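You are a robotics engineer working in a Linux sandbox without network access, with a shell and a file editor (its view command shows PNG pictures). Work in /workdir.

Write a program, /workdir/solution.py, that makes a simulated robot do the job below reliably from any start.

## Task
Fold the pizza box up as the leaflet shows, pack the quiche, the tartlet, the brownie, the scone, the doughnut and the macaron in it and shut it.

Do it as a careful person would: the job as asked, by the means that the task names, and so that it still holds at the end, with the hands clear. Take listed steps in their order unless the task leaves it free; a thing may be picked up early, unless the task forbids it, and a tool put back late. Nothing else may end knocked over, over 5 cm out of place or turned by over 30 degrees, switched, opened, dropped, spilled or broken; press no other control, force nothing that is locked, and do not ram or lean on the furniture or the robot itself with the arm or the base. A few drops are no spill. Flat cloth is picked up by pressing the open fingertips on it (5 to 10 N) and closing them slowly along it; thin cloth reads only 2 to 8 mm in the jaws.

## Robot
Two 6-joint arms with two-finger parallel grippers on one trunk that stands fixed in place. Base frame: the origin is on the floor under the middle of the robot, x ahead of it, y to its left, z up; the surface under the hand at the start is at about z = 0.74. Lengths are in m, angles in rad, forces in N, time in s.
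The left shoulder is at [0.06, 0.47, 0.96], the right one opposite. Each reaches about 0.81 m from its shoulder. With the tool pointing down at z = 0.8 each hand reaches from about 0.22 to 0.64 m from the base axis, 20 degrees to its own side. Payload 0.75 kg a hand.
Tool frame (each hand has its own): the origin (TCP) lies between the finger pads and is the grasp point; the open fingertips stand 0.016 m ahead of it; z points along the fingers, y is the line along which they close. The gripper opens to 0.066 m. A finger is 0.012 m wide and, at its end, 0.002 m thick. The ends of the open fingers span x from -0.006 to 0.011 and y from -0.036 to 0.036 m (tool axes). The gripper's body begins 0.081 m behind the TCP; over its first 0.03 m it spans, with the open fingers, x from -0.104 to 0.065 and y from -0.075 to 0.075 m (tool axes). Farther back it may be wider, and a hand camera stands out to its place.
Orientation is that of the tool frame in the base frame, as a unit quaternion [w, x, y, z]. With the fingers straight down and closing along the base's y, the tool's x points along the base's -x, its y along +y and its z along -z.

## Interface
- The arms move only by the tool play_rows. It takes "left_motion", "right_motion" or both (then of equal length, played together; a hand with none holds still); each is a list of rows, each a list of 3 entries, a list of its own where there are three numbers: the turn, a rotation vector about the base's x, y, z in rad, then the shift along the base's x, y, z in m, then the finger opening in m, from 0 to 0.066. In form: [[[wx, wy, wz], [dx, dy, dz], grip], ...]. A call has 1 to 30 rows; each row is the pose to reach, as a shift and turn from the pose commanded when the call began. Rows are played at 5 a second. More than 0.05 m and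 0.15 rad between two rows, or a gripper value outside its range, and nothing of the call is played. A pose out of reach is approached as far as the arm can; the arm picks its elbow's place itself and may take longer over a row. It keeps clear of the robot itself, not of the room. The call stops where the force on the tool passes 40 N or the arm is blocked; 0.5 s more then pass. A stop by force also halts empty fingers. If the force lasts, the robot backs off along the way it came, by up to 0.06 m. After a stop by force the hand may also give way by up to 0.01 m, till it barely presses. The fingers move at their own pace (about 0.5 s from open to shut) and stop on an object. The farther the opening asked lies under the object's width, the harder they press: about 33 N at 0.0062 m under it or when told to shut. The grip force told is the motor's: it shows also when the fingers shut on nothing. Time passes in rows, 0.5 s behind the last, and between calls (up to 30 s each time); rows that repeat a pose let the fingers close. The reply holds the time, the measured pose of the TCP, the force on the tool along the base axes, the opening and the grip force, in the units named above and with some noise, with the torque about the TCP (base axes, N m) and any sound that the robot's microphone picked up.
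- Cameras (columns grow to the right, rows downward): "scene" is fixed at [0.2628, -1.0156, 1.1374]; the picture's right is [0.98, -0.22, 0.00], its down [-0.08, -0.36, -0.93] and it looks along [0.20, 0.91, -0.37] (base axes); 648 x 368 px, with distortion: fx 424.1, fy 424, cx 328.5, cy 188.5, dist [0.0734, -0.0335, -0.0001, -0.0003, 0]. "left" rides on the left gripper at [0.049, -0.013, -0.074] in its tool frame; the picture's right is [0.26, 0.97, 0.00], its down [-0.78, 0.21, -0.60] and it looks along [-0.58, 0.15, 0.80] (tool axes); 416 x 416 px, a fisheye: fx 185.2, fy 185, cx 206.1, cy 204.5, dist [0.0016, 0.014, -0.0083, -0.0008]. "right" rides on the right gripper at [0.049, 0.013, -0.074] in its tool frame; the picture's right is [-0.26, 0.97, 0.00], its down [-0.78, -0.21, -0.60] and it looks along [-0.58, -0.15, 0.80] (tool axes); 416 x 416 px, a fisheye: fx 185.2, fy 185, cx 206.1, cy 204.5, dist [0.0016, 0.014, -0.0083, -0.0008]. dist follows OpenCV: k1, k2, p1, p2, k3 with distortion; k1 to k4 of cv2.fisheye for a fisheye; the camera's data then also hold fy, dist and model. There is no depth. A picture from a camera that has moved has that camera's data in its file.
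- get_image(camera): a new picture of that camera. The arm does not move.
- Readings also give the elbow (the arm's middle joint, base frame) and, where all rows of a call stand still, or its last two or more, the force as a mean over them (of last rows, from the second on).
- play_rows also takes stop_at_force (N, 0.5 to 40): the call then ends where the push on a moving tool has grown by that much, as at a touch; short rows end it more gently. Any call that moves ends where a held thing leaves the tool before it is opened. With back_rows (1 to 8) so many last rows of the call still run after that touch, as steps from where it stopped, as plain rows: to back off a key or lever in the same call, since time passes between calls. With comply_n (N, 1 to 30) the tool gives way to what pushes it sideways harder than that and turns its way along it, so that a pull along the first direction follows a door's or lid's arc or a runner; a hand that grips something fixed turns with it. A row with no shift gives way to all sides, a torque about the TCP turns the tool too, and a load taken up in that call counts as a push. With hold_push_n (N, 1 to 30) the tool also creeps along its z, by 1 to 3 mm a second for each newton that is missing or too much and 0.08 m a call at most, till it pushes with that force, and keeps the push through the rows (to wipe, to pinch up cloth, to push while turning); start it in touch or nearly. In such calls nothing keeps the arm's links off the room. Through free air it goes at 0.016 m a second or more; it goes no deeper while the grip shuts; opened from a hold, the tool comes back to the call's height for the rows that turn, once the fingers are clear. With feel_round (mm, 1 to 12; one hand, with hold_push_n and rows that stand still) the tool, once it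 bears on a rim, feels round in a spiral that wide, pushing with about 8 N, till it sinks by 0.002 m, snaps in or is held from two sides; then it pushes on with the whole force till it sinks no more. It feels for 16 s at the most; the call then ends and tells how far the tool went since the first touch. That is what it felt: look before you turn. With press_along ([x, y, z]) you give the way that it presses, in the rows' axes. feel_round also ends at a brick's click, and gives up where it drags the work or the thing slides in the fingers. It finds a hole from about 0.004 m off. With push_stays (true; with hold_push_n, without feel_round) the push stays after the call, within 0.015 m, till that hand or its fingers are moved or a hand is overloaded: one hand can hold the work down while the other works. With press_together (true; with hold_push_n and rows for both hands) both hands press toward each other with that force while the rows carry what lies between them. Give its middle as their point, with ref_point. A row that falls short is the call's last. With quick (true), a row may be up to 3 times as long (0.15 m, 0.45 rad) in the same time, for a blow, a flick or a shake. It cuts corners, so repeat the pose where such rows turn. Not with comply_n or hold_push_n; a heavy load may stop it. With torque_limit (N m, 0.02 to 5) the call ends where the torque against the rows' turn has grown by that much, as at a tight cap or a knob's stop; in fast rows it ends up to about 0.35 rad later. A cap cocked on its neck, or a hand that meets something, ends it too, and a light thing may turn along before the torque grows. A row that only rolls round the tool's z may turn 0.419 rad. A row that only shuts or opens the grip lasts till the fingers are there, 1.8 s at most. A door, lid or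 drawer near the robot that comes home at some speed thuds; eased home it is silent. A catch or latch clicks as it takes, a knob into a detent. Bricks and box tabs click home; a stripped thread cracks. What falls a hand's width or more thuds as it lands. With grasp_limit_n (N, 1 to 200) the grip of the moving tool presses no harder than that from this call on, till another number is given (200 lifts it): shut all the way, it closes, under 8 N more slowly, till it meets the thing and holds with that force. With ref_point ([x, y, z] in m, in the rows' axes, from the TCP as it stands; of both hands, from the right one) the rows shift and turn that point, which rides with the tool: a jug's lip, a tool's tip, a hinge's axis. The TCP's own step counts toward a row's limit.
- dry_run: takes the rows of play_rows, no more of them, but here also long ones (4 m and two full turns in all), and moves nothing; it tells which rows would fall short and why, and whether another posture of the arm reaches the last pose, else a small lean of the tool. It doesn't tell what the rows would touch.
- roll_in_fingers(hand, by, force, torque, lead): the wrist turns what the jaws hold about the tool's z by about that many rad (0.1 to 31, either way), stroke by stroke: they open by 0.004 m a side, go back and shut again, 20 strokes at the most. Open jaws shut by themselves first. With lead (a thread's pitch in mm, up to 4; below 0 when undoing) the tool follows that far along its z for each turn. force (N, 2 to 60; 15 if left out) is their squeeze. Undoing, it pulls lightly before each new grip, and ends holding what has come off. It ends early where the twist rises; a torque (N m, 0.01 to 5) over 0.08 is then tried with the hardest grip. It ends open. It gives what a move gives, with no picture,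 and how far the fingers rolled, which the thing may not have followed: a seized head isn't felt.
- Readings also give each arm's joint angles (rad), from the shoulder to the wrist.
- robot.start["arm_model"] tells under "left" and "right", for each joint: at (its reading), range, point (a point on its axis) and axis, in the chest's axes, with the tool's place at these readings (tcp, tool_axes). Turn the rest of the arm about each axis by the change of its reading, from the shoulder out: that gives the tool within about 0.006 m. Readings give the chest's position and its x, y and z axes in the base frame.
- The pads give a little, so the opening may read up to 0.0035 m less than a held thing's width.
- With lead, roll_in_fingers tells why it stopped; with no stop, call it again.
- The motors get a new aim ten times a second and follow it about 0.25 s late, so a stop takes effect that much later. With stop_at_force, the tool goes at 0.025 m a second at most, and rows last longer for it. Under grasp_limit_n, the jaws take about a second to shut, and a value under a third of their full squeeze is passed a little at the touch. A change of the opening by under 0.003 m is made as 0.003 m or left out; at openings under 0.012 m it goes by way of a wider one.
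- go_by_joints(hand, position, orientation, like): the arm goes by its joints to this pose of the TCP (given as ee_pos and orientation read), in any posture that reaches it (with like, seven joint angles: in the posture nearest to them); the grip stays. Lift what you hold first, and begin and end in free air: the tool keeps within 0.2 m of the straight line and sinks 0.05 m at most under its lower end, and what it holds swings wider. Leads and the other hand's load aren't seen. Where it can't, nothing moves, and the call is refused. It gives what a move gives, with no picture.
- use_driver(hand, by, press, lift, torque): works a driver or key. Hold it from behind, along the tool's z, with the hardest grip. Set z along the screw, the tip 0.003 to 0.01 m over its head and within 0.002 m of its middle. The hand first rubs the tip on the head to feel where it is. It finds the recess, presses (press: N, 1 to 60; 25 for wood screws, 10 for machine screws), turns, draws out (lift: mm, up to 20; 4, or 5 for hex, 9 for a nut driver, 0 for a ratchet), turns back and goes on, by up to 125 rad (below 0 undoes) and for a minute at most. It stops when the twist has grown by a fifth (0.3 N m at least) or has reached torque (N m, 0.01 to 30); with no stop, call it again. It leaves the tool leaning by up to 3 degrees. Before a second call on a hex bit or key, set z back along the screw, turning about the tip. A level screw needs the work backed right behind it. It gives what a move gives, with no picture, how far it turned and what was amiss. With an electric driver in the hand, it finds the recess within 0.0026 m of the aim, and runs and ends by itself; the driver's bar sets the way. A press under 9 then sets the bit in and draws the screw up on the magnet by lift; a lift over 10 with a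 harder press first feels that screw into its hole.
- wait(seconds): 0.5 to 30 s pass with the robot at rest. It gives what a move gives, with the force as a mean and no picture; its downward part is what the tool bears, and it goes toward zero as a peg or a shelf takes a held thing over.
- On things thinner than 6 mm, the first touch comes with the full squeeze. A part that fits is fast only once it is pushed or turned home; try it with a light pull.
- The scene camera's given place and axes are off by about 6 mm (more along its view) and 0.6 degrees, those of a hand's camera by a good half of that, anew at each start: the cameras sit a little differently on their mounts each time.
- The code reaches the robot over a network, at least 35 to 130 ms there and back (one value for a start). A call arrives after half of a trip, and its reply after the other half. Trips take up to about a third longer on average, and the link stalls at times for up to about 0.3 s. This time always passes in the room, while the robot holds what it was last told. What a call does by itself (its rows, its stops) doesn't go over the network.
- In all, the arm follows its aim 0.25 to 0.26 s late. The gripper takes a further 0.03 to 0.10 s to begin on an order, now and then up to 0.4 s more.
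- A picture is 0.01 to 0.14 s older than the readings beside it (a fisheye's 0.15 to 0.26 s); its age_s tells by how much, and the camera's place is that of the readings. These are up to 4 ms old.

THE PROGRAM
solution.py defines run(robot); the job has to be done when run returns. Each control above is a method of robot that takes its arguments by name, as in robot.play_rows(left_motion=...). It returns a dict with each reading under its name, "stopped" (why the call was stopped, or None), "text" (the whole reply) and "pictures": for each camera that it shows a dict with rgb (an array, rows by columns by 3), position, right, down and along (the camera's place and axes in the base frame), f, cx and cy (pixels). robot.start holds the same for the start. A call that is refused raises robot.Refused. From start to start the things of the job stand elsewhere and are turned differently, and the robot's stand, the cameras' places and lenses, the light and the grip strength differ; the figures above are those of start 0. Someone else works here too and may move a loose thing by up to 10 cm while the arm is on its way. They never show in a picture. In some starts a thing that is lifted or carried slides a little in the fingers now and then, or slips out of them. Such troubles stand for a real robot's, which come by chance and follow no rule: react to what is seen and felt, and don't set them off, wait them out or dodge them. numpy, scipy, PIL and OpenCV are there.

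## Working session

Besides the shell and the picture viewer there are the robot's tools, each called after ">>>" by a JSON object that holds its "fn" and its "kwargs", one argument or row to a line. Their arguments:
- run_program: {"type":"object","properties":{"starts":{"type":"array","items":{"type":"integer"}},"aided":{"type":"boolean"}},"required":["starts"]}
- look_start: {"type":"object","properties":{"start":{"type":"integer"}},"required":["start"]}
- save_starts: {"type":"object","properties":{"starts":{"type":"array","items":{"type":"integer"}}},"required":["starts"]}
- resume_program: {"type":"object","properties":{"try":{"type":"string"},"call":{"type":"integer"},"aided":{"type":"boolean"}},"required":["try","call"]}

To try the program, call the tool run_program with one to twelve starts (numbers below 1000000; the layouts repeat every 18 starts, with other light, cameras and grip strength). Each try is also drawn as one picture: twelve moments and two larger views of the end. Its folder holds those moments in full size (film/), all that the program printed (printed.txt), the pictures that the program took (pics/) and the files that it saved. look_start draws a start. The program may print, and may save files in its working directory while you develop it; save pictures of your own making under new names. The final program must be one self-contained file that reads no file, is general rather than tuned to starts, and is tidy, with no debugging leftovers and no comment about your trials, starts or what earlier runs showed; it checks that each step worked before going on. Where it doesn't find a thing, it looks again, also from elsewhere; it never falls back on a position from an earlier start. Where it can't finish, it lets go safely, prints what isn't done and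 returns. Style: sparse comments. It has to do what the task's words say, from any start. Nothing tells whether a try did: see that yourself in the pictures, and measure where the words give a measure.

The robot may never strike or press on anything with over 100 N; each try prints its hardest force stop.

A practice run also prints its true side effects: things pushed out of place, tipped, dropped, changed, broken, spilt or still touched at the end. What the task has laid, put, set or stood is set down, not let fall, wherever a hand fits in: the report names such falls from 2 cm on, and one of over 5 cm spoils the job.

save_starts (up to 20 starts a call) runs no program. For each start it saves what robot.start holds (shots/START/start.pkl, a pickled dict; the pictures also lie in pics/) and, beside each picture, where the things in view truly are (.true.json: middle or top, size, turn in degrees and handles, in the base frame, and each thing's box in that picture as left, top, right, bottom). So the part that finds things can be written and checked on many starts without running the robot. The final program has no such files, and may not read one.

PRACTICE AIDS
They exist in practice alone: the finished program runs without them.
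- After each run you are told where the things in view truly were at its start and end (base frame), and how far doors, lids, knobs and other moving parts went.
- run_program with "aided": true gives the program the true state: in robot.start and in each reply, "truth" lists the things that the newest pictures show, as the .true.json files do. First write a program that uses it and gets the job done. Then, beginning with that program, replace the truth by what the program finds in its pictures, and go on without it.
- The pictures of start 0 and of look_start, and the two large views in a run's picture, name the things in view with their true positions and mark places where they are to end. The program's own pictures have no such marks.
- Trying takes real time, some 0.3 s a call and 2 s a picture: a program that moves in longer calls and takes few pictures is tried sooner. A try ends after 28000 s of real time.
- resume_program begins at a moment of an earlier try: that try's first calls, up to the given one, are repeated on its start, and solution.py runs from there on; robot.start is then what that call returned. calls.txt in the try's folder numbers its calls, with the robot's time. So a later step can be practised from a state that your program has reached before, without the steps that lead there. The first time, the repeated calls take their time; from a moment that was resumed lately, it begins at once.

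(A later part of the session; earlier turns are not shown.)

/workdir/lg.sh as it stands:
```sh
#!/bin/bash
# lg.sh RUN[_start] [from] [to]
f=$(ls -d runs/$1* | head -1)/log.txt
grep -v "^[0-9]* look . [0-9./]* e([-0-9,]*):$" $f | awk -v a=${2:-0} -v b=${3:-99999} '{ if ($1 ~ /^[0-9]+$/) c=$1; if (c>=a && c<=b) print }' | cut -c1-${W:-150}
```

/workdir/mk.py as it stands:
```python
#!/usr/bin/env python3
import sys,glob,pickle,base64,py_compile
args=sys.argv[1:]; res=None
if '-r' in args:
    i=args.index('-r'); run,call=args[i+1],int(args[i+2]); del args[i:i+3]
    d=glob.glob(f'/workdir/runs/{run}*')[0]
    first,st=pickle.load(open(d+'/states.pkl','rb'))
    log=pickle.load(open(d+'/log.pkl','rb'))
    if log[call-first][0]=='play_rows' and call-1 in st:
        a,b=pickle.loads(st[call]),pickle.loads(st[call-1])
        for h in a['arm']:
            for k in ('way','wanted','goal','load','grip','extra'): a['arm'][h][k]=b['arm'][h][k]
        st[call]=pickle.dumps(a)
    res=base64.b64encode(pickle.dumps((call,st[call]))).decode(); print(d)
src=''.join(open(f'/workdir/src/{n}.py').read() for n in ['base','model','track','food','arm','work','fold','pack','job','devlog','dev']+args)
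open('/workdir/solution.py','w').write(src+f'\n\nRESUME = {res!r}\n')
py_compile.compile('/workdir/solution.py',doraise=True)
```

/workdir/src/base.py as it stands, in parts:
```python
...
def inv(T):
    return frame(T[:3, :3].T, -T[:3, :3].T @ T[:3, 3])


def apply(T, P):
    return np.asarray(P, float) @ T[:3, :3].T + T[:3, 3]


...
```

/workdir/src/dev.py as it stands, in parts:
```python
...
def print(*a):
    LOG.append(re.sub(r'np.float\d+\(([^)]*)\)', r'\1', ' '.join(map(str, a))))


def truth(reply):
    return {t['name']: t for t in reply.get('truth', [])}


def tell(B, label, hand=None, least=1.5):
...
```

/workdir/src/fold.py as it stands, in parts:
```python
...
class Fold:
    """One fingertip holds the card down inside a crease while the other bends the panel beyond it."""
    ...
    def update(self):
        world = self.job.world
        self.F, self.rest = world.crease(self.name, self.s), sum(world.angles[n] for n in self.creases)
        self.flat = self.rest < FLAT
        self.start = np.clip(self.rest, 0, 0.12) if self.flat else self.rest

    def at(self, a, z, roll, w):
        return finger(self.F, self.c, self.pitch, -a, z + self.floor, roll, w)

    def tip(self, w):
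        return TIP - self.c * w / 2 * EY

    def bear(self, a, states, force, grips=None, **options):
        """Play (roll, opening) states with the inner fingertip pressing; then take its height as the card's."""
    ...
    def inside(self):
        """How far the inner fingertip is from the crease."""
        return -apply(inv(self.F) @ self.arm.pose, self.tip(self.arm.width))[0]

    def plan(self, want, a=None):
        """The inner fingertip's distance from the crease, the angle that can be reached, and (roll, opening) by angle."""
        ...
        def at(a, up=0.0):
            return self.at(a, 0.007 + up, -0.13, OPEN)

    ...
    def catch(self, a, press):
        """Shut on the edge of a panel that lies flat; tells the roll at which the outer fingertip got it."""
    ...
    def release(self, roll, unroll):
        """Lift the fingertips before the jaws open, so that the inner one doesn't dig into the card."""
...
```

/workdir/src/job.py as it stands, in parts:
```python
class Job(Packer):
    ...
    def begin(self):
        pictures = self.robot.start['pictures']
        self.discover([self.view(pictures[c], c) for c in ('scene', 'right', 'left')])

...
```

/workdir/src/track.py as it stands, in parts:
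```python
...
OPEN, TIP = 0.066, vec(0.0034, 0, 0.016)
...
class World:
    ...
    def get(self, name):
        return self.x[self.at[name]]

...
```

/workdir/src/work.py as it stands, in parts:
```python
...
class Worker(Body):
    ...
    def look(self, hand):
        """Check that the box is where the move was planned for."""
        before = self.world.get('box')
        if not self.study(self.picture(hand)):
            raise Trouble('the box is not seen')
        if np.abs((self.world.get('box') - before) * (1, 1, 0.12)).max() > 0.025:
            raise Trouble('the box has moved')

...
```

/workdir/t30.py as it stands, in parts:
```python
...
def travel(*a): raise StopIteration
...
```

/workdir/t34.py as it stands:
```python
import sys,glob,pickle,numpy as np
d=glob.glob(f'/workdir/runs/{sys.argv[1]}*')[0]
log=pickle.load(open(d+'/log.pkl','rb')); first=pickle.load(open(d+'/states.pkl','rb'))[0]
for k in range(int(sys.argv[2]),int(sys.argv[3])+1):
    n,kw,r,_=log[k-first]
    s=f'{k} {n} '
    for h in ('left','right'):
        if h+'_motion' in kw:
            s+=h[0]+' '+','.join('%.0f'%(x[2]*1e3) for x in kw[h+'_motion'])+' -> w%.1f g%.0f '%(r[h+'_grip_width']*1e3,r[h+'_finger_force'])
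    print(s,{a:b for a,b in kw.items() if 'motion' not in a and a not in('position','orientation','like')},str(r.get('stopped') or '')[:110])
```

>>> {"fn": "run_program", "kwargs": {
  "starts": [0,2,5],
  "aided": true
}}

```text
start 0: the program ran to its end; ended at 94 s after 48 calls; force stops 0; side effects: none; picture: runs/079_start0/film.png
truly, at the start (base frame, m): pizza box middle [0.435, -0.171, 0.741], turned 179.0 degrees; quiche middle [0.557, 0.168, 0.759], turned -24.0 degrees; pizza box inside top [0.435, -0.173, 0.743], turned 179.0 degrees; tartlet middle [0.632, 0.135, 0.759], turned -24.0 degrees; brownie middle [0.59, 0.243, 0.76], turned -24.0 degrees; scone middle [0.665, 0.21, 0.763], turned -24.0 degrees; doughnut middle [0.622, 0.318, 0.761], turned -24.0 degrees; macaron middle [0.697, 0.286, 0.761], turned -24.0 degrees; pizza box right front ear middle [0.316, -0.042, 0.741], turned to -0.0 degrees (shut 90.0, open 0.0); pizza box right side middle [0.313, -0.169, 0.741], turned to 0.0 degrees (shut 90.0, open 0.0); pizza box front wall middle [0.437, -0.045, 0.741], turned to -0.0 degrees (shut 90.0, open 0.0); pizza box wall top middle [0.438, -0.016, 0.741], turned to -0.0 degrees (shut 90.0, open 0.0); pizza box inner wall middle [0.438, 0.012, 0.741], turned to 0.0 degrees (shut 90.0, open 0.0); pastry board middle [0.627, 0.227, 0.745], turned -24.0 degrees; pizza box right back ear middle [0.311, -0.295, 0.741], turned to 0.0 degrees (shut 90.0, open 0.0); pizza box left front ear middle [0.559, -0.046, 0.741], turned to -0.0 degrees (shut 90.0, open 0.0)
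truly, at the end (base frame, m): pizza box middle [0.414, -0.204, 0.741], turned -179.0 degrees; quiche middle [0.557, 0.168, 0.759], turned -24.0 degrees; pizza box inside top [0.414, -0.205, 0.743], turned -179.0 degrees; tartlet middle [0.632, 0.135, 0.759], turned -24.0 degrees; brownie middle [0.59, 0.243, 0.76], turned -24.0 degrees; scone middle [0.665, 0.21, 0.763], turned -24.0 degrees; doughnut middle [0.622, 0.318, 0.761], turned -24.0 degrees; macaron middle [0.697, 0.286, 0.761], turned -24.0 degrees; pizza box left side middle [0.535, -0.202, 0.742], turned to 0.6 degrees (shut 90.0, open 0.0); pizza box left front ear middle [0.534, -0.075, 0.742], turned to 0.2 degrees (shut 90.0, open 0.0); pizza box front wall middle [0.412, -0.077, 0.742], turned to 0.1 degrees (shut 90.0, open 0.0); pizza box wall top middle [0.412, -0.049, 0.742], turned to 0.6 degrees (shut 90.0, open 0.0); pizza box inner wall middle [0.412, -0.021, 0.742], turned to -0.1 degrees (shut 90.0, open 0.0); pizza box left back ear middle [0.537, -0.329, 0.742], turned to 0.3 degrees (shut 90.0, open 0.0); pizza box back wall middle [0.415, -0.33, 0.741], turned to -0.0 degrees (shut 90.0, open 0.0); pizza box right side middle [0.292, -0.205, 0.742], turned to 0.2 degrees (shut 90.0, open 0.0)
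truly, parts that move: pizza box right front ear turns from 90 (shut) to 0 (open) degrees: -0 at the start, -0 to 0.2 on the way, 0.2 at the end; pizza box right side turns from 90 (shut) to 0 (open) degrees: 0 at the start, 0 to 0.2 on the way, 0.2 at the end; pizza box front wall turns from 90 (shut) to 0 (open) degrees: -0 at the start, -0.1 to 0.1 on the way, 0.1 at the end; pizza box wall top turns from 90 (shut) to 0 (open) degrees: -0 at the start, -0 to 10 on the way, 0.6 at the end; pizza box inner wall turns from 90 (shut) to 0 (open) degrees: 0 at the start, -0.2 to 9.8 on the way, -0.1 at the end; pizza box right back ear turns from 90 (shut) to 0 (open) degrees: 0 at the start, 0 to 0.4 on the way, 0.4 at the end; pizza box left front ear turns from 90 (shut) to 0 (open) degrees: -0 at the start, -0 to 0.2 on the way, 0.2 at the end; pizza box back wall turns from 90 (shut) to 0 (open) degrees: -0 at the start, -0 to 0.1 on the way, -0 at the end
48 calls, cpu 9

start 2: the program ran to its end; ended at 125 s after 73 calls; force stops 0; side effects: none; picture: runs/079_start2/film.png
truly, at the start (base frame, m): pizza box middle [0.435, -0.269, 0.741], turned 176.0 degrees; quiche middle [0.49, 0.216, 0.759], turned -126.0 degrees; pizza box inside top [0.434, -0.27, 0.743], turned 176.0 degrees; tartlet middle [0.442, 0.15, 0.759], turned -126.0 degrees; brownie middle [0.557, 0.168, 0.76], turned -126.0 degrees; scone middle [0.509, 0.101, 0.763], turned -126.0 degrees; doughnut middle [0.623, 0.119, 0.761], turned -126.0 degrees; macaron middle [0.575, 0.053, 0.761], turned -126.0 degrees; pizza box right front ear middle [0.322, -0.133, 0.741], turned to -0.0 degrees (shut 90.0, open 0.0); pizza box front wall middle [0.443, -0.142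, 0.741], turned to -0.0 degrees (shut 90.0, open 0.0); pizza box wall top middle [0.445, -0.114, 0.741], turned to -0.0 degrees (shut 90.0, open 0.0); pastry board middle [0.533, 0.134, 0.745], turned -126.0 degrees; pizza box inner wall middle [0.447, -0.086, 0.741], turned to 0.0 degrees (shut 90.0, open 0.0); pizza box right side middle [0.313, -0.26, 0.741], turned to 0.0 degrees (shut 90.0, open 0.0); pizza box left front ear middle [0.564, -0.15, 0.741], turned to -0.0 degrees (shut 90.0, open 0.0); pizza box right back ear middle [0.305, -0.386, 0.741], turned to 0.0 degrees (shut 90.0, open 0.0)
truly, at the end (base frame, m): pizza box middle [0.401, -0.225, 0.741], turned 179.0 degrees; quiche middle [0.49, 0.216, 0.759], turned -126.0 degrees; pizza box inside top [0.401, -0.227, 0.743], turned 179.0 degrees; tartlet middle [0.442, 0.15, 0.759], turned -126.0 degrees; brownie middle [0.557, 0.168, 0.76], turned -126.0 degrees; scone middle [0.509, 0.101, 0.763], turned -126.0 degrees; doughnut middle [0.623, 0.119, 0.761], turned -126.0 degrees; macaron middle [0.575, 0.053, 0.761], turned -126.0 degrees; pizza box left front ear middle [0.526, -0.101, 0.742], turned to 0.1 degrees (shut 90.0, open 0.0); pizza box left side middle [0.523, -0.228, 0.742], turned to 0.0 degrees (shut 90.0, open 0.0); pizza box front wall middle [0.404, -0.099, 0.742], turned to 0.0 degrees (shut 90.0, open 0.0); pizza box wall top middle [0.405, -0.07, 0.742], turned to 3.3 degrees (shut 90.0, open 0.0); pizza box inner wall middle [0.406, -0.042, 0.743], turned to -1.1 degrees (shut 90.0, open 0.0); pizza box right front ear middle [0.283, -0.095, 0.742], turned to 0.1 degrees (shut 90.0, open 0.0); pizza box right side middle [0.279, -0.222, 0.742], turned to 0.2 degrees (shut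 90.0, open 0.0); pizza box left back ear middle [0.519, -0.355, 0.742], turned to 0.3 degrees (shut 90.0, open 0.0)
truly, parts that move: pizza box right front ear turns from 90 (shut) to 0 (open) degrees: -0 at the start, -0 to 0.1 on the way, 0.1 at the end; pizza box front wall turns from 90 (shut) to 0 (open) degrees: -0 at the start, -0.1 to 0.1 on the way, 0 at the end; pizza box wall top turns from 90 (shut) to 0 (open) degrees: -0 at the start, -0 to 11.5 on the way, 3.3 at the end; pizza box inner wall turns from 90 (shut) to 0 (open) degrees: 0 at the start, -1.2 to 11 on the way, -1.1 at the end; pizza box right side turns from 90 (shut) to 0 (open) degrees: 0 at the start, 0 to 0.7 on the way, 0.2 at the end; pizza box left front ear turns from 90 (shut) to 0 (open) degrees: -0 at the start, -0 to 0.2 on the way, 0.1 at the end; pizza box right back ear turns from 90 (shut) to 0 (open) degrees: 0 at the start, 0 to 0.3 on the way, 0.3 at the end; pizza box back wall turns from 90 (shut) to 0 (open) degrees: -0 at the start, -0.1 to 0.1 on the way, 0 at the end
73 calls, cpu 11
  touch 3

start 5: the program ran to its end; ended at 116 s after 66 calls; force stops 0; side effects: none; picture: runs/079_start5/film.png
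truly, at the start (base frame, m): pizza box middle [0.439, -0.247, 0.741], turned -169.0 degrees; quiche middle [0.44, 0.303, 0.759], turned -122.0 degrees; pizza box inside top [0.44, -0.249, 0.743], turned -169.0 degrees; tartlet middle [0.397, 0.233, 0.759], turned -122.0 degrees; brownie middle [0.51, 0.26, 0.76], turned -122.0 degrees; scone middle [0.467, 0.19, 0.763], turned -122.0 degrees; doughnut middle [0.58, 0.217, 0.761], turned -122.0 degrees; macaron middle [0.537, 0.147, 0.761], turned -122.0 degrees; pizza box right front ear middle [0.295, -0.146, 0.741], turned to -0.0 degrees (shut 90.0, open 0.0); pizza box wall top middle [0.409, -0.095, 0.741], turned to -0.0 degrees (shut 90.0, open 0.0); pizza box inner wall middle [0.404, -0.067, 0.741], turned to 0.0 degrees (shut 90.0, open 0.0); pizza box front wall middle [0.415, -0.123, 0.741], turned to -0.0 degrees (shut 90.0, open 0.0); pastry board middle [0.489, 0.225, 0.745], turned -122.0 degrees; pizza box right side middle [0.32, -0.271, 0.741], turned to 0.0 degrees (shut 90.0, open 0.0); pizza box left front ear middle [0.534, -0.098, 0.741], turned to -0.0 degrees (shut 90.0, open 0.0); pizza box left side middle [0.559, -0.223, 0.741], turned to 0.0 degrees (shut 90.0, open 0.0)
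truly, at the end (base frame, m): pizza box middle [0.403, -0.217, 0.741], turned -166.0 degrees; quiche middle [0.44, 0.303, 0.759], turned -122.0 degrees; pizza box inside top [0.403, -0.219, 0.743], turned -166.0 degrees; tartlet middle [0.397, 0.233, 0.759], turned -122.0 degrees; brownie middle [0.51, 0.26, 0.76], turned -122.0 degrees; scone middle [0.467, 0.19, 0.763], turned -122.0 degrees; doughnut middle [0.58, 0.217, 0.761], turned -122.0 degrees; macaron middle [0.537, 0.147, 0.761], turned -122.0 degrees; pizza box left front ear middle [0.489, -0.064, 0.742], turned to 0.1 degrees (shut 90.0, open 0.0); pizza box left side middle [0.521, -0.187, 0.742], turned to 0.0 degrees (shut 90.0, open 0.0); pizza box front wall middle [0.372, -0.094, 0.742], turned to 0.1 degrees (shut 90.0, open 0.0); pizza box wall top middle [0.365, -0.067, 0.742], turned to 12.9 degrees (shut 90.0, open 0.0); pizza box inner wall middle [0.358, -0.04, 0.749], turned to 0.4 degrees (shut 90.0, open 0.0); pizza box left back ear middle [0.551, -0.31, 0.742], turned to 0.3 degrees (shut 90.0, open 0.0); pizza box right front ear middle [0.254, -0.123, 0.742], turned to 0.0 degrees (shut 90.0, open 0.0); pizza box right side middle [0.285, -0.247, 0.742], turned to 0.1 degrees (shut 90.0, open 0.0)
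truly, parts that move: pizza box right front ear turns from 90 (shut) to 0 (open) degrees: -0 at the start, -0 to -0 on the way, 0 at the end; pizza box wall top turns from 90 (shut) to 0 (open) degrees: -0 at the start, -0 to 35.1 on the way, 12.9 at the end; pizza box inner wall turns from 90 (shut) to 0 (open) degrees: 0 at the start, -0.2 to 15.6 on the way, 0.4 at the end; pizza box front wall turns from 90 (shut) to 0 (open) degrees: -0 at the start, -0.2 to 0.1 on the way, 0.1 at the end; pizza box right side turns from 90 (shut) to 0 (open) degrees: 0 at the start, 0 to 0.6 on the way, 0.1 at the end; pizza box left front ear turns from 90 (shut) to 0 (open) degrees: -0 at the start, -0 to 0.1 on the way, 0.1 at the end; pizza box left side turns from 90 (shut) to 0 (open) degrees: 0 at the start, 0 to 0.9 on the way, 0 at the end; pizza box back wall turns from 90 (shut) to 0 (open) degrees: -0 at the start, -0 to 0.1 on the way, 0 at the end
66 calls, cpu 11
  touch 3
  stop right in row 3 (right hand): the held thing left the tool;
```

```bash
cd /workdir; for s in 0 2 5; do echo "-- $s"; W=130 ./lg.sh 079_start$s | grep -E "skim|catch|bend|chose right -?1" | sed -E 's/ box\([^)]*\)//'; done
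```

```text
-- 0
  chose right 1 0.0 -0.02 cost 0.63 strain 0.58
15 skim a10: r(-5,6,-1) w66 g0 F(3,7,1)
17 catch -0.045 floor -0.1 a9: r(-4,3,-0) w65 g7 F(1,6,16)
18 bend 21 r0.26 (w64) a5: top=10 inner=10 r(-5,1,-2) w56 g6 F(3,4,13)
19 bend 52 r0.75 (w62) a2: top=1 inner=-0 r(-4,2,-4) w46 g0 F(2,6,19)
  chose right -1 0.0 -0.03 cost 0.11 strain 0.02
28 skim a16: r(-3,-1,-2) w66 g0 F(-1,-2,1)
30 catch -0.045 floor -1.6 a14: r(-2,-1,-0) w63 g7 F(-1,-2,22)
31 bend 21 r0.24 (w63) a11: r(4,-2,-3) w48 g1 F(4,1,18)
  chose right -1 0.0 0.03 cost 0.68 strain 0.59
42 skim a13: r(7,-8,0) w66 g1 F(7,3,3)
44 catch -0.045 floor 0.1 a12: r(4,-5,-1) w63 g4 F(7,2,18)
45 bend 21 r0.25 (w61) a11: r(-7,-5,-3) w45 g0 F(-3,-1,22)
-- 2
  chose right 1 0.0 -0.02 cost 0.43 strain 0.39
33 skim a11: r(-4,5,-1) w66 g1 F(2,6,2)
35 catch -0.045 floor -1.0 a11: r(-2,1,0) w64 g7 F(2,3,17)
36 bend 21 r0.26 (w65) a11: top=12 inner=11 r(-3,-1,-0) w63 g11 F(1,4,17)
37 bend 52 r0.73 (w63) a6: top=3 inner=-1 r(-0,-2,-3) w43 g0 F(4,2,20)
  chose right -1 0.0 0 cost 0.00 strain 0.00
45 skim a14: r(-7,-3,-3) w66 g0 F(-4,-3,1)
47 catch -0.045 floor -0.1 a14: r(-2,-3,0) w63 g6 F(-3,-1,28)
48 bend 21 r0.24 (w63) a11: r(4,-3,-2) w48 g0 F(4,-0,20)
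  chose right -1 0.0 0.06 cost 0.73 strain 0.55
67 skim a16: r(4,-3,-0) w66 g1 F(7,3,2)
69 catch -0.045 floor -0.3 a15: r(2,-2,0) w64 g6 F(4,1,20)
70 bend 21 r0.23 (w64) a14: r(-6,-2,-2) w48 g0 F(-2,-0,22)
-- 5
  chose right 1 0.0 0 cost 0.18 strain 0.18
25 skim a11: r(-3,5,-0) w66 g0 F(1,6,1)
27 catch -0.045 floor -0.9 a10: r(-3,3,-0) w65 g6 F(2,6,16)
28 bend 21 r0.26 (w64) a11: top=12 inner=11 r(-2,-2,-0) w63 g9 F(1,2,17)
29 bend 52 r0.74 (w62) a3: top=35 inner=14 r(-1,4,1) w53 g6 F(3,9,20)
30 bend 54 r0.78 (w62) a5: top=33 r(-5,1,-4) w50 g10 F(2,4,20)
  chose right -1 0.0 0 cost 0.12 strain 0.12
49 skim a5: r(-16,-1,-1) w66 g0 F(-16,-6,21)
51 catch -0.045 floor -0.9 a10: r(-3,0,0) w58 g4 F(-1,-1,23)
52 bend 21 r0.25 (w59) a5: r(2,-1,-2) w44 g1 F(4,2,17)
  chose right -1 0.0 0.06 cost 1.41 strain 0.98
60 skim a16: r(3,-5,-1) w66 g0 F(6,2,2)
62 catch -0.045 floor -1.3 a11: r(4,-5,0) w60 g7 F(8,5,18)
63 bend 21 r0.25 (w60) a11: r(-7,-3,-2) w45 g0 F(-2,-1,22)
```

```bash
cd /workdir && python3 t34.py 079_start2 66 70 && cat > src/x2.py <<'E'


def job(robot):
    B = begin(robot, Job)
    f = Fold(B, 'side+', 'right', -1, 0.0, 0.06)
    for variant in range(4):
        B.travel('right', f.at(0.01, 0.035, 0, OPEN), OPEN)
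        B.look('right')
        f.update()
        roll = f.catch(OPEN - f.length, 27)
        a, end, state = f.plan(2.5, f.inside())
        below = roll - state(f.start)[0]
        limit, grip = [(12, 0.047), (6, 0), (12, 0), (20, 0)][variant]
        print('variant', limit, grip)
        for t in (0, 0.02, 0.05, 0.1, 0.2, 0.3):
            r, x = state(f.start + t)
            f.bear(a, [(r + below, x)] * 2, 27, [grip] * 2, grasp_limit_n=limit)
            T = B.arm['right'].pose
            tips = [apply(inv(f.F) @ T, f.tip(k * B.arm['right'].width)) for k in (1, -1)]
            tell(B, f'  t{t} r{r + below:.3f} w{B.arm["right"].width * 1e3:.1f} in({tips[0][0] * 1e3:.1f},{tips[0][2] * 1e3:.1f}) out({tips[1][0] * 1e3:.1f},{tips[1][2] * 1e3:.1f}) s={truth(B.robot.log[-1][2]).get("pizza box left side", {}).get("now")}', 'right')
            if B.arm['right'].width < 0.045:
                break
        f.release(0, False)
E
./mk.py x2 -r 079_start2 64
```

```text
66 play_rows r 66 -> w65.7 g0  {} 
67 play_rows r 66,66,66,66,66,66,66 -> w65.9 g1  {} 
68 play_rows r 66,66,66 -> w65.7 g0  {} 
69 play_rows r 66,0,0,0,0 -> w64.1 g6  {'grasp_limit_n': 6} 
70 play_rows r 49,49,49,49,49,49,49,49,48,48,48,48,48,48 -> w48.2 g0  {'grasp_limit_n': 12} 
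/workdir/runs/079_start2
```

>>> {"fn": "resume_program", "kwargs": {
  "try": "079_start2",
  "call": 64,
  "aided": true
}}

```text
start 2: the program ran to its end; ended at 222 s after 72 calls; force stops 0; side effects: none; picture: runs/080_start2/film.png
truly, at the start (base frame, m): pizza box middle [0.435, -0.269, 0.741], turned 176.0 degrees; quiche middle [0.49, 0.216, 0.759], turned -126.0 degrees; pizza box inside top [0.434, -0.27, 0.743], turned 176.0 degrees; tartlet middle [0.442, 0.15, 0.759], turned -126.0 degrees; brownie middle [0.557, 0.168, 0.76], turned -126.0 degrees; scone middle [0.509, 0.101, 0.763], turned -126.0 degrees; doughnut middle [0.623, 0.119, 0.761], turned -126.0 degrees; macaron middle [0.575, 0.053, 0.761], turned -126.0 degrees; pizza box right front ear middle [0.322, -0.133, 0.741], turned to -0.0 degrees (shut 90.0, open 0.0); pizza box front wall middle [0.443, -0.142, 0.741], turned to -0.0 degrees (shut 90.0, open 0.0); pizza box wall top middle [0.445, -0.114, 0.741], turned to -0.0 degrees (shut 90.0, open 0.0); pastry board middle [0.533, 0.134, 0.745], turned -126.0 degrees; pizza box inner wall middle [0.447, -0.086, 0.741], turned to 0.0 degrees (shut 90.0, open 0.0); pizza box right side middle [0.313, -0.26, 0.741], turned to 0.0 degrees (shut 90.0, open 0.0); pizza box left front ear middle [0.564, -0.15, 0.741], turned to -0.0 degrees (shut 90.0, open 0.0); pizza box right back ear middle [0.305, -0.386, 0.741], turned to 0.0 degrees (shut 90.0, open 0.0)
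truly, at the end (base frame, m): pizza box middle [0.407, -0.22, 0.742], turned 179.0 degrees; quiche middle [0.49, 0.216, 0.759], turned -126.0 degrees; pizza box inside top [0.406, -0.222, 0.743], turned 179.0 degrees; tartlet middle [0.442, 0.15, 0.759], turned -126.0 degrees; brownie middle [0.557, 0.168, 0.76], turned -126.0 degrees; scone middle [0.509, 0.101, 0.763], turned -126.0 degrees; doughnut middle [0.623, 0.119, 0.761], turned -126.0 degrees; macaron middle [0.575, 0.053, 0.761], turned -126.0 degrees; pizza box left front ear middle [0.531, -0.096, 0.742], turned to 0.4 degrees (shut 90.0, open 0.0); pizza box left side middle [0.528, -0.223, 0.742], turned to -0.0 degrees (shut 90.0, open 0.0); pizza box front wall middle [0.41, -0.093, 0.742], turned to 0.4 degrees (shut 90.0, open 0.0); pizza box wall top middle [0.41, -0.065, 0.742], turned to 3.5 degrees (shut 90.0, open 0.0); pizza box inner wall middle [0.411, -0.037, 0.744], turned to -1.0 degrees (shut 90.0, open 0.0); pizza box left back ear middle [0.525, -0.349, 0.742], turned to 0.3 degrees (shut 90.0, open 0.0); pizza box back wall middle [0.403, -0.347, 0.742], turned to -0.0 degrees (shut 90.0, open 0.0); pizza box right front ear middle [0.288, -0.09, 0.742], turned to 0.2 degrees (shut 90.0, open 0.0)
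truly, parts that move: pizza box right front ear turns from 90 (shut) to 0 (open) degrees: -0 at the start, -0 to 0.2 on the way, 0.2 at the end; pizza box front wall turns from 90 (shut) to 0 (open) degrees: -0 at the start, -0.1 to 0.5 on the way, 0.4 at the end; pizza box wall top turns from 90 (shut) to 0 (open) degrees: -0 at the start, -0 to 11.5 on the way, 3.5 at the end; pizza box inner wall turns from 90 (shut) to 0 (open) degrees: 0 at the start, -1.2 to 11 on the way, -1 at the end; pizza box right side turns from 90 (shut) to 0 (open) degrees: 0 at the start, 0 to 0.7 on the way, 0.2 at the end; pizza box left front ear turns from 90 (shut) to 0 (open) degrees: -0 at the start, -0 to 0.5 on the way, 0.4 at the end; pizza box right back ear turns from 90 (shut) to 0 (open) degrees: 0 at the start, 0 to 0.3 on the way, 0.3 at the end; pizza box back wall turns from 90 (shut) to 0 (open) degrees: -0 at the start, -0.1 to 0.1 on the way, -0 at the end
136 calls, cpu 4
variant 6 0
variant 12 0
travel cost right 1.28 2 2
variant 20 0
```

```bash
cd /workdir && W=140 ./lg.sh 080 | grep -v look | sed -E 's/ box\([^)]*\)//; s/ s\+=[0-9]+//'
```

```text
travel cost right 2.7 1 1
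70 skim a16: r(4,-3,0) w66 g1 F(7,3,2)
72 catch -0.045 floor -0.1 a16: r(1,-3,0) w64 g4 F(4,2,18)
variant 12 0.047
73   t0 r-0.045 w64.3 in(-14.5,2.3) out(49.8,-0.1) s=0.1: r(1,-4,1) w64 g11 F(-4,-3,25)
74   t0.02 r-0.030 w64.1 in(-15.8,2.4) out(48.2,-0.2) s=0.2: r(-1,-5,-0) w64 g11 F(0,-1,30)
75   t0.05 r-0.007 w64.0 in(-15.7,1.3) out(48.3,0.8) s=2.9: r(-1,-3,-1) w64 g11 F(3,3,18)
76   t0.1 r0.031 w63.8 in(-15.6,1.3) out(48.1,3.3) s=5.8: r(-1,-3,-0) w64 g10 F(4,1,19)
77   t0.2 r0.107 w63.6 in(-15.4,1.2) out(47.8,7.8) s=11.3: r(-0,-3,-0) w64 g11 F(3,2,18)
78   t0.3 r0.183 w48.2 in(-14.7,1.2) out(32.8,9.2) s=0.1: r(-7,-2,-2) w48 g0 F(-2,-1,21)
89 skim a13: r(7,-4,0) w66 g0 F(5,2,1)
91 catch -0.045 floor -0.1 a13: r(3,-3,0) w63 g6 F(3,1,20)
variant 6 0
92   t0 r-0.045 w62.3 in(-11.7,2.4) out(50.6,-0.3) s=0.1: r(1,-4,1) w62 g5 F(-6,-6,28)
93   t0.02 r-0.029 w62.2 in(-12.1,1.3) out(50.1,-0.8) s=0.9: r(1,-4,-1) w62 g4 F(2,0,20)
94   t0.05 r-0.006 w62.2 in(-12.7,1.3) out(49.5,0.5) s=2.5: r(0,-3,-0) w62 g4 F(2,-1,21)
95   t0.1 r0.034 w62.0 in(-12.8,1.7) out(49.2,3.4) s=5.3: r(0,-3,0) w62 g4 F(3,1,21)
96   t0.2 r0.113 w48.2 in(-12.1,1.4) out(35.9,6.1) s=0.6: r(-6,-3,-1) w48 g2 F(-5,-2,24)
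97   t0.3 r0.192 w37.2 in(-10.0,1.4) out(26.7,7.6) s=0.6: r(-9,-2,-3) w37 g2 F(-7,-2,24)
108 skim a15: r(5,-4,-1) w66 g0 F(7,3,0)
110 catch -0.045 floor -0.8 a14: r(2,-3,-0) w64 g7 F(4,3,18)
variant 12 0
111   t0 r-0.045 w63.3 in(-13.6,1.7) out(49.7,-1.1) s=0.0: r(0,-3,1) w63 g11 F(-3,-2,25)
112   t0.02 r-0.030 w63.1 in(-14.0,0.7) out(49.0,-1.5) s=1.0: r(-0,-3,-1) w63 g10 F(2,1,18)
113   t0.05 r-0.006 w63.1 in(-14.1,0.8) out(49.0,-0.1) s=2.5: r(-0,-3,-0) w63 g10 F(0,0,20)
114   t0.1 r0.033 w63.1 in(-14.2,0.8) out(48.9,2.4) s=5.5: r(-0,-3,-0) w63 g10 F(3,2,18)
115   t0.2 r0.110 w62.7 in(-13.8,0.8) out(48.6,7.3) s=11.2: r(0,-3,-0) w63 g11 F(2,1,18)
116   t0.3 r0.188 w34.2 in(-8.3,0.6) out(25.4,6.3) s=0.1: r(-8,-2,-3) w34 g1 F(-6,-3,21)
travel cost right 1.28 2 2
126 skim a16: r(3,-4,-0) w66 g0 F(6,3,-0)
128 catch -0.045 floor -1.1 a16: r(1,-3,-0) w64 g6 F(4,3,16)
variant 20 0
129   t0 r-0.045 w63.1 in(-14.0,1.2) out(49.0,-1.5) s=0.0: r(1,-2,1) w63 g16 F(-4,-3,23)
130   t0.02 r-0.030 w47.6 in(-6.6,0.3) out(41.0,-1.0) s=2.4: r(0,-3,-1) w48 g12 F(4,2,16)
131   t0.05 r-0.007 w46.9 in(-6.2,0.2) out(40.7,-0.1) s=3.4: r(0,-3,-0) w47 g18 F(4,2,16)
132   t0.1 r0.031 w46.9 in(-6.2,0.2) out(40.7,1.6) s=5.6: r(0,-3,-0) w47 g18 F(5,1,16)
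133   t0.2 r0.107 w46.9 in(-6.1,0.3) out(40.5,5.3) s=9.8: r(1,-4,-1) w47 g18 F(5,3,16)
134   t0.3 r0.183 w46.8 in(-6.1,0.4) out(39.9,8.7) s=13.8: r(1,-4,-2) w47 g18 F(8,4,14)
```

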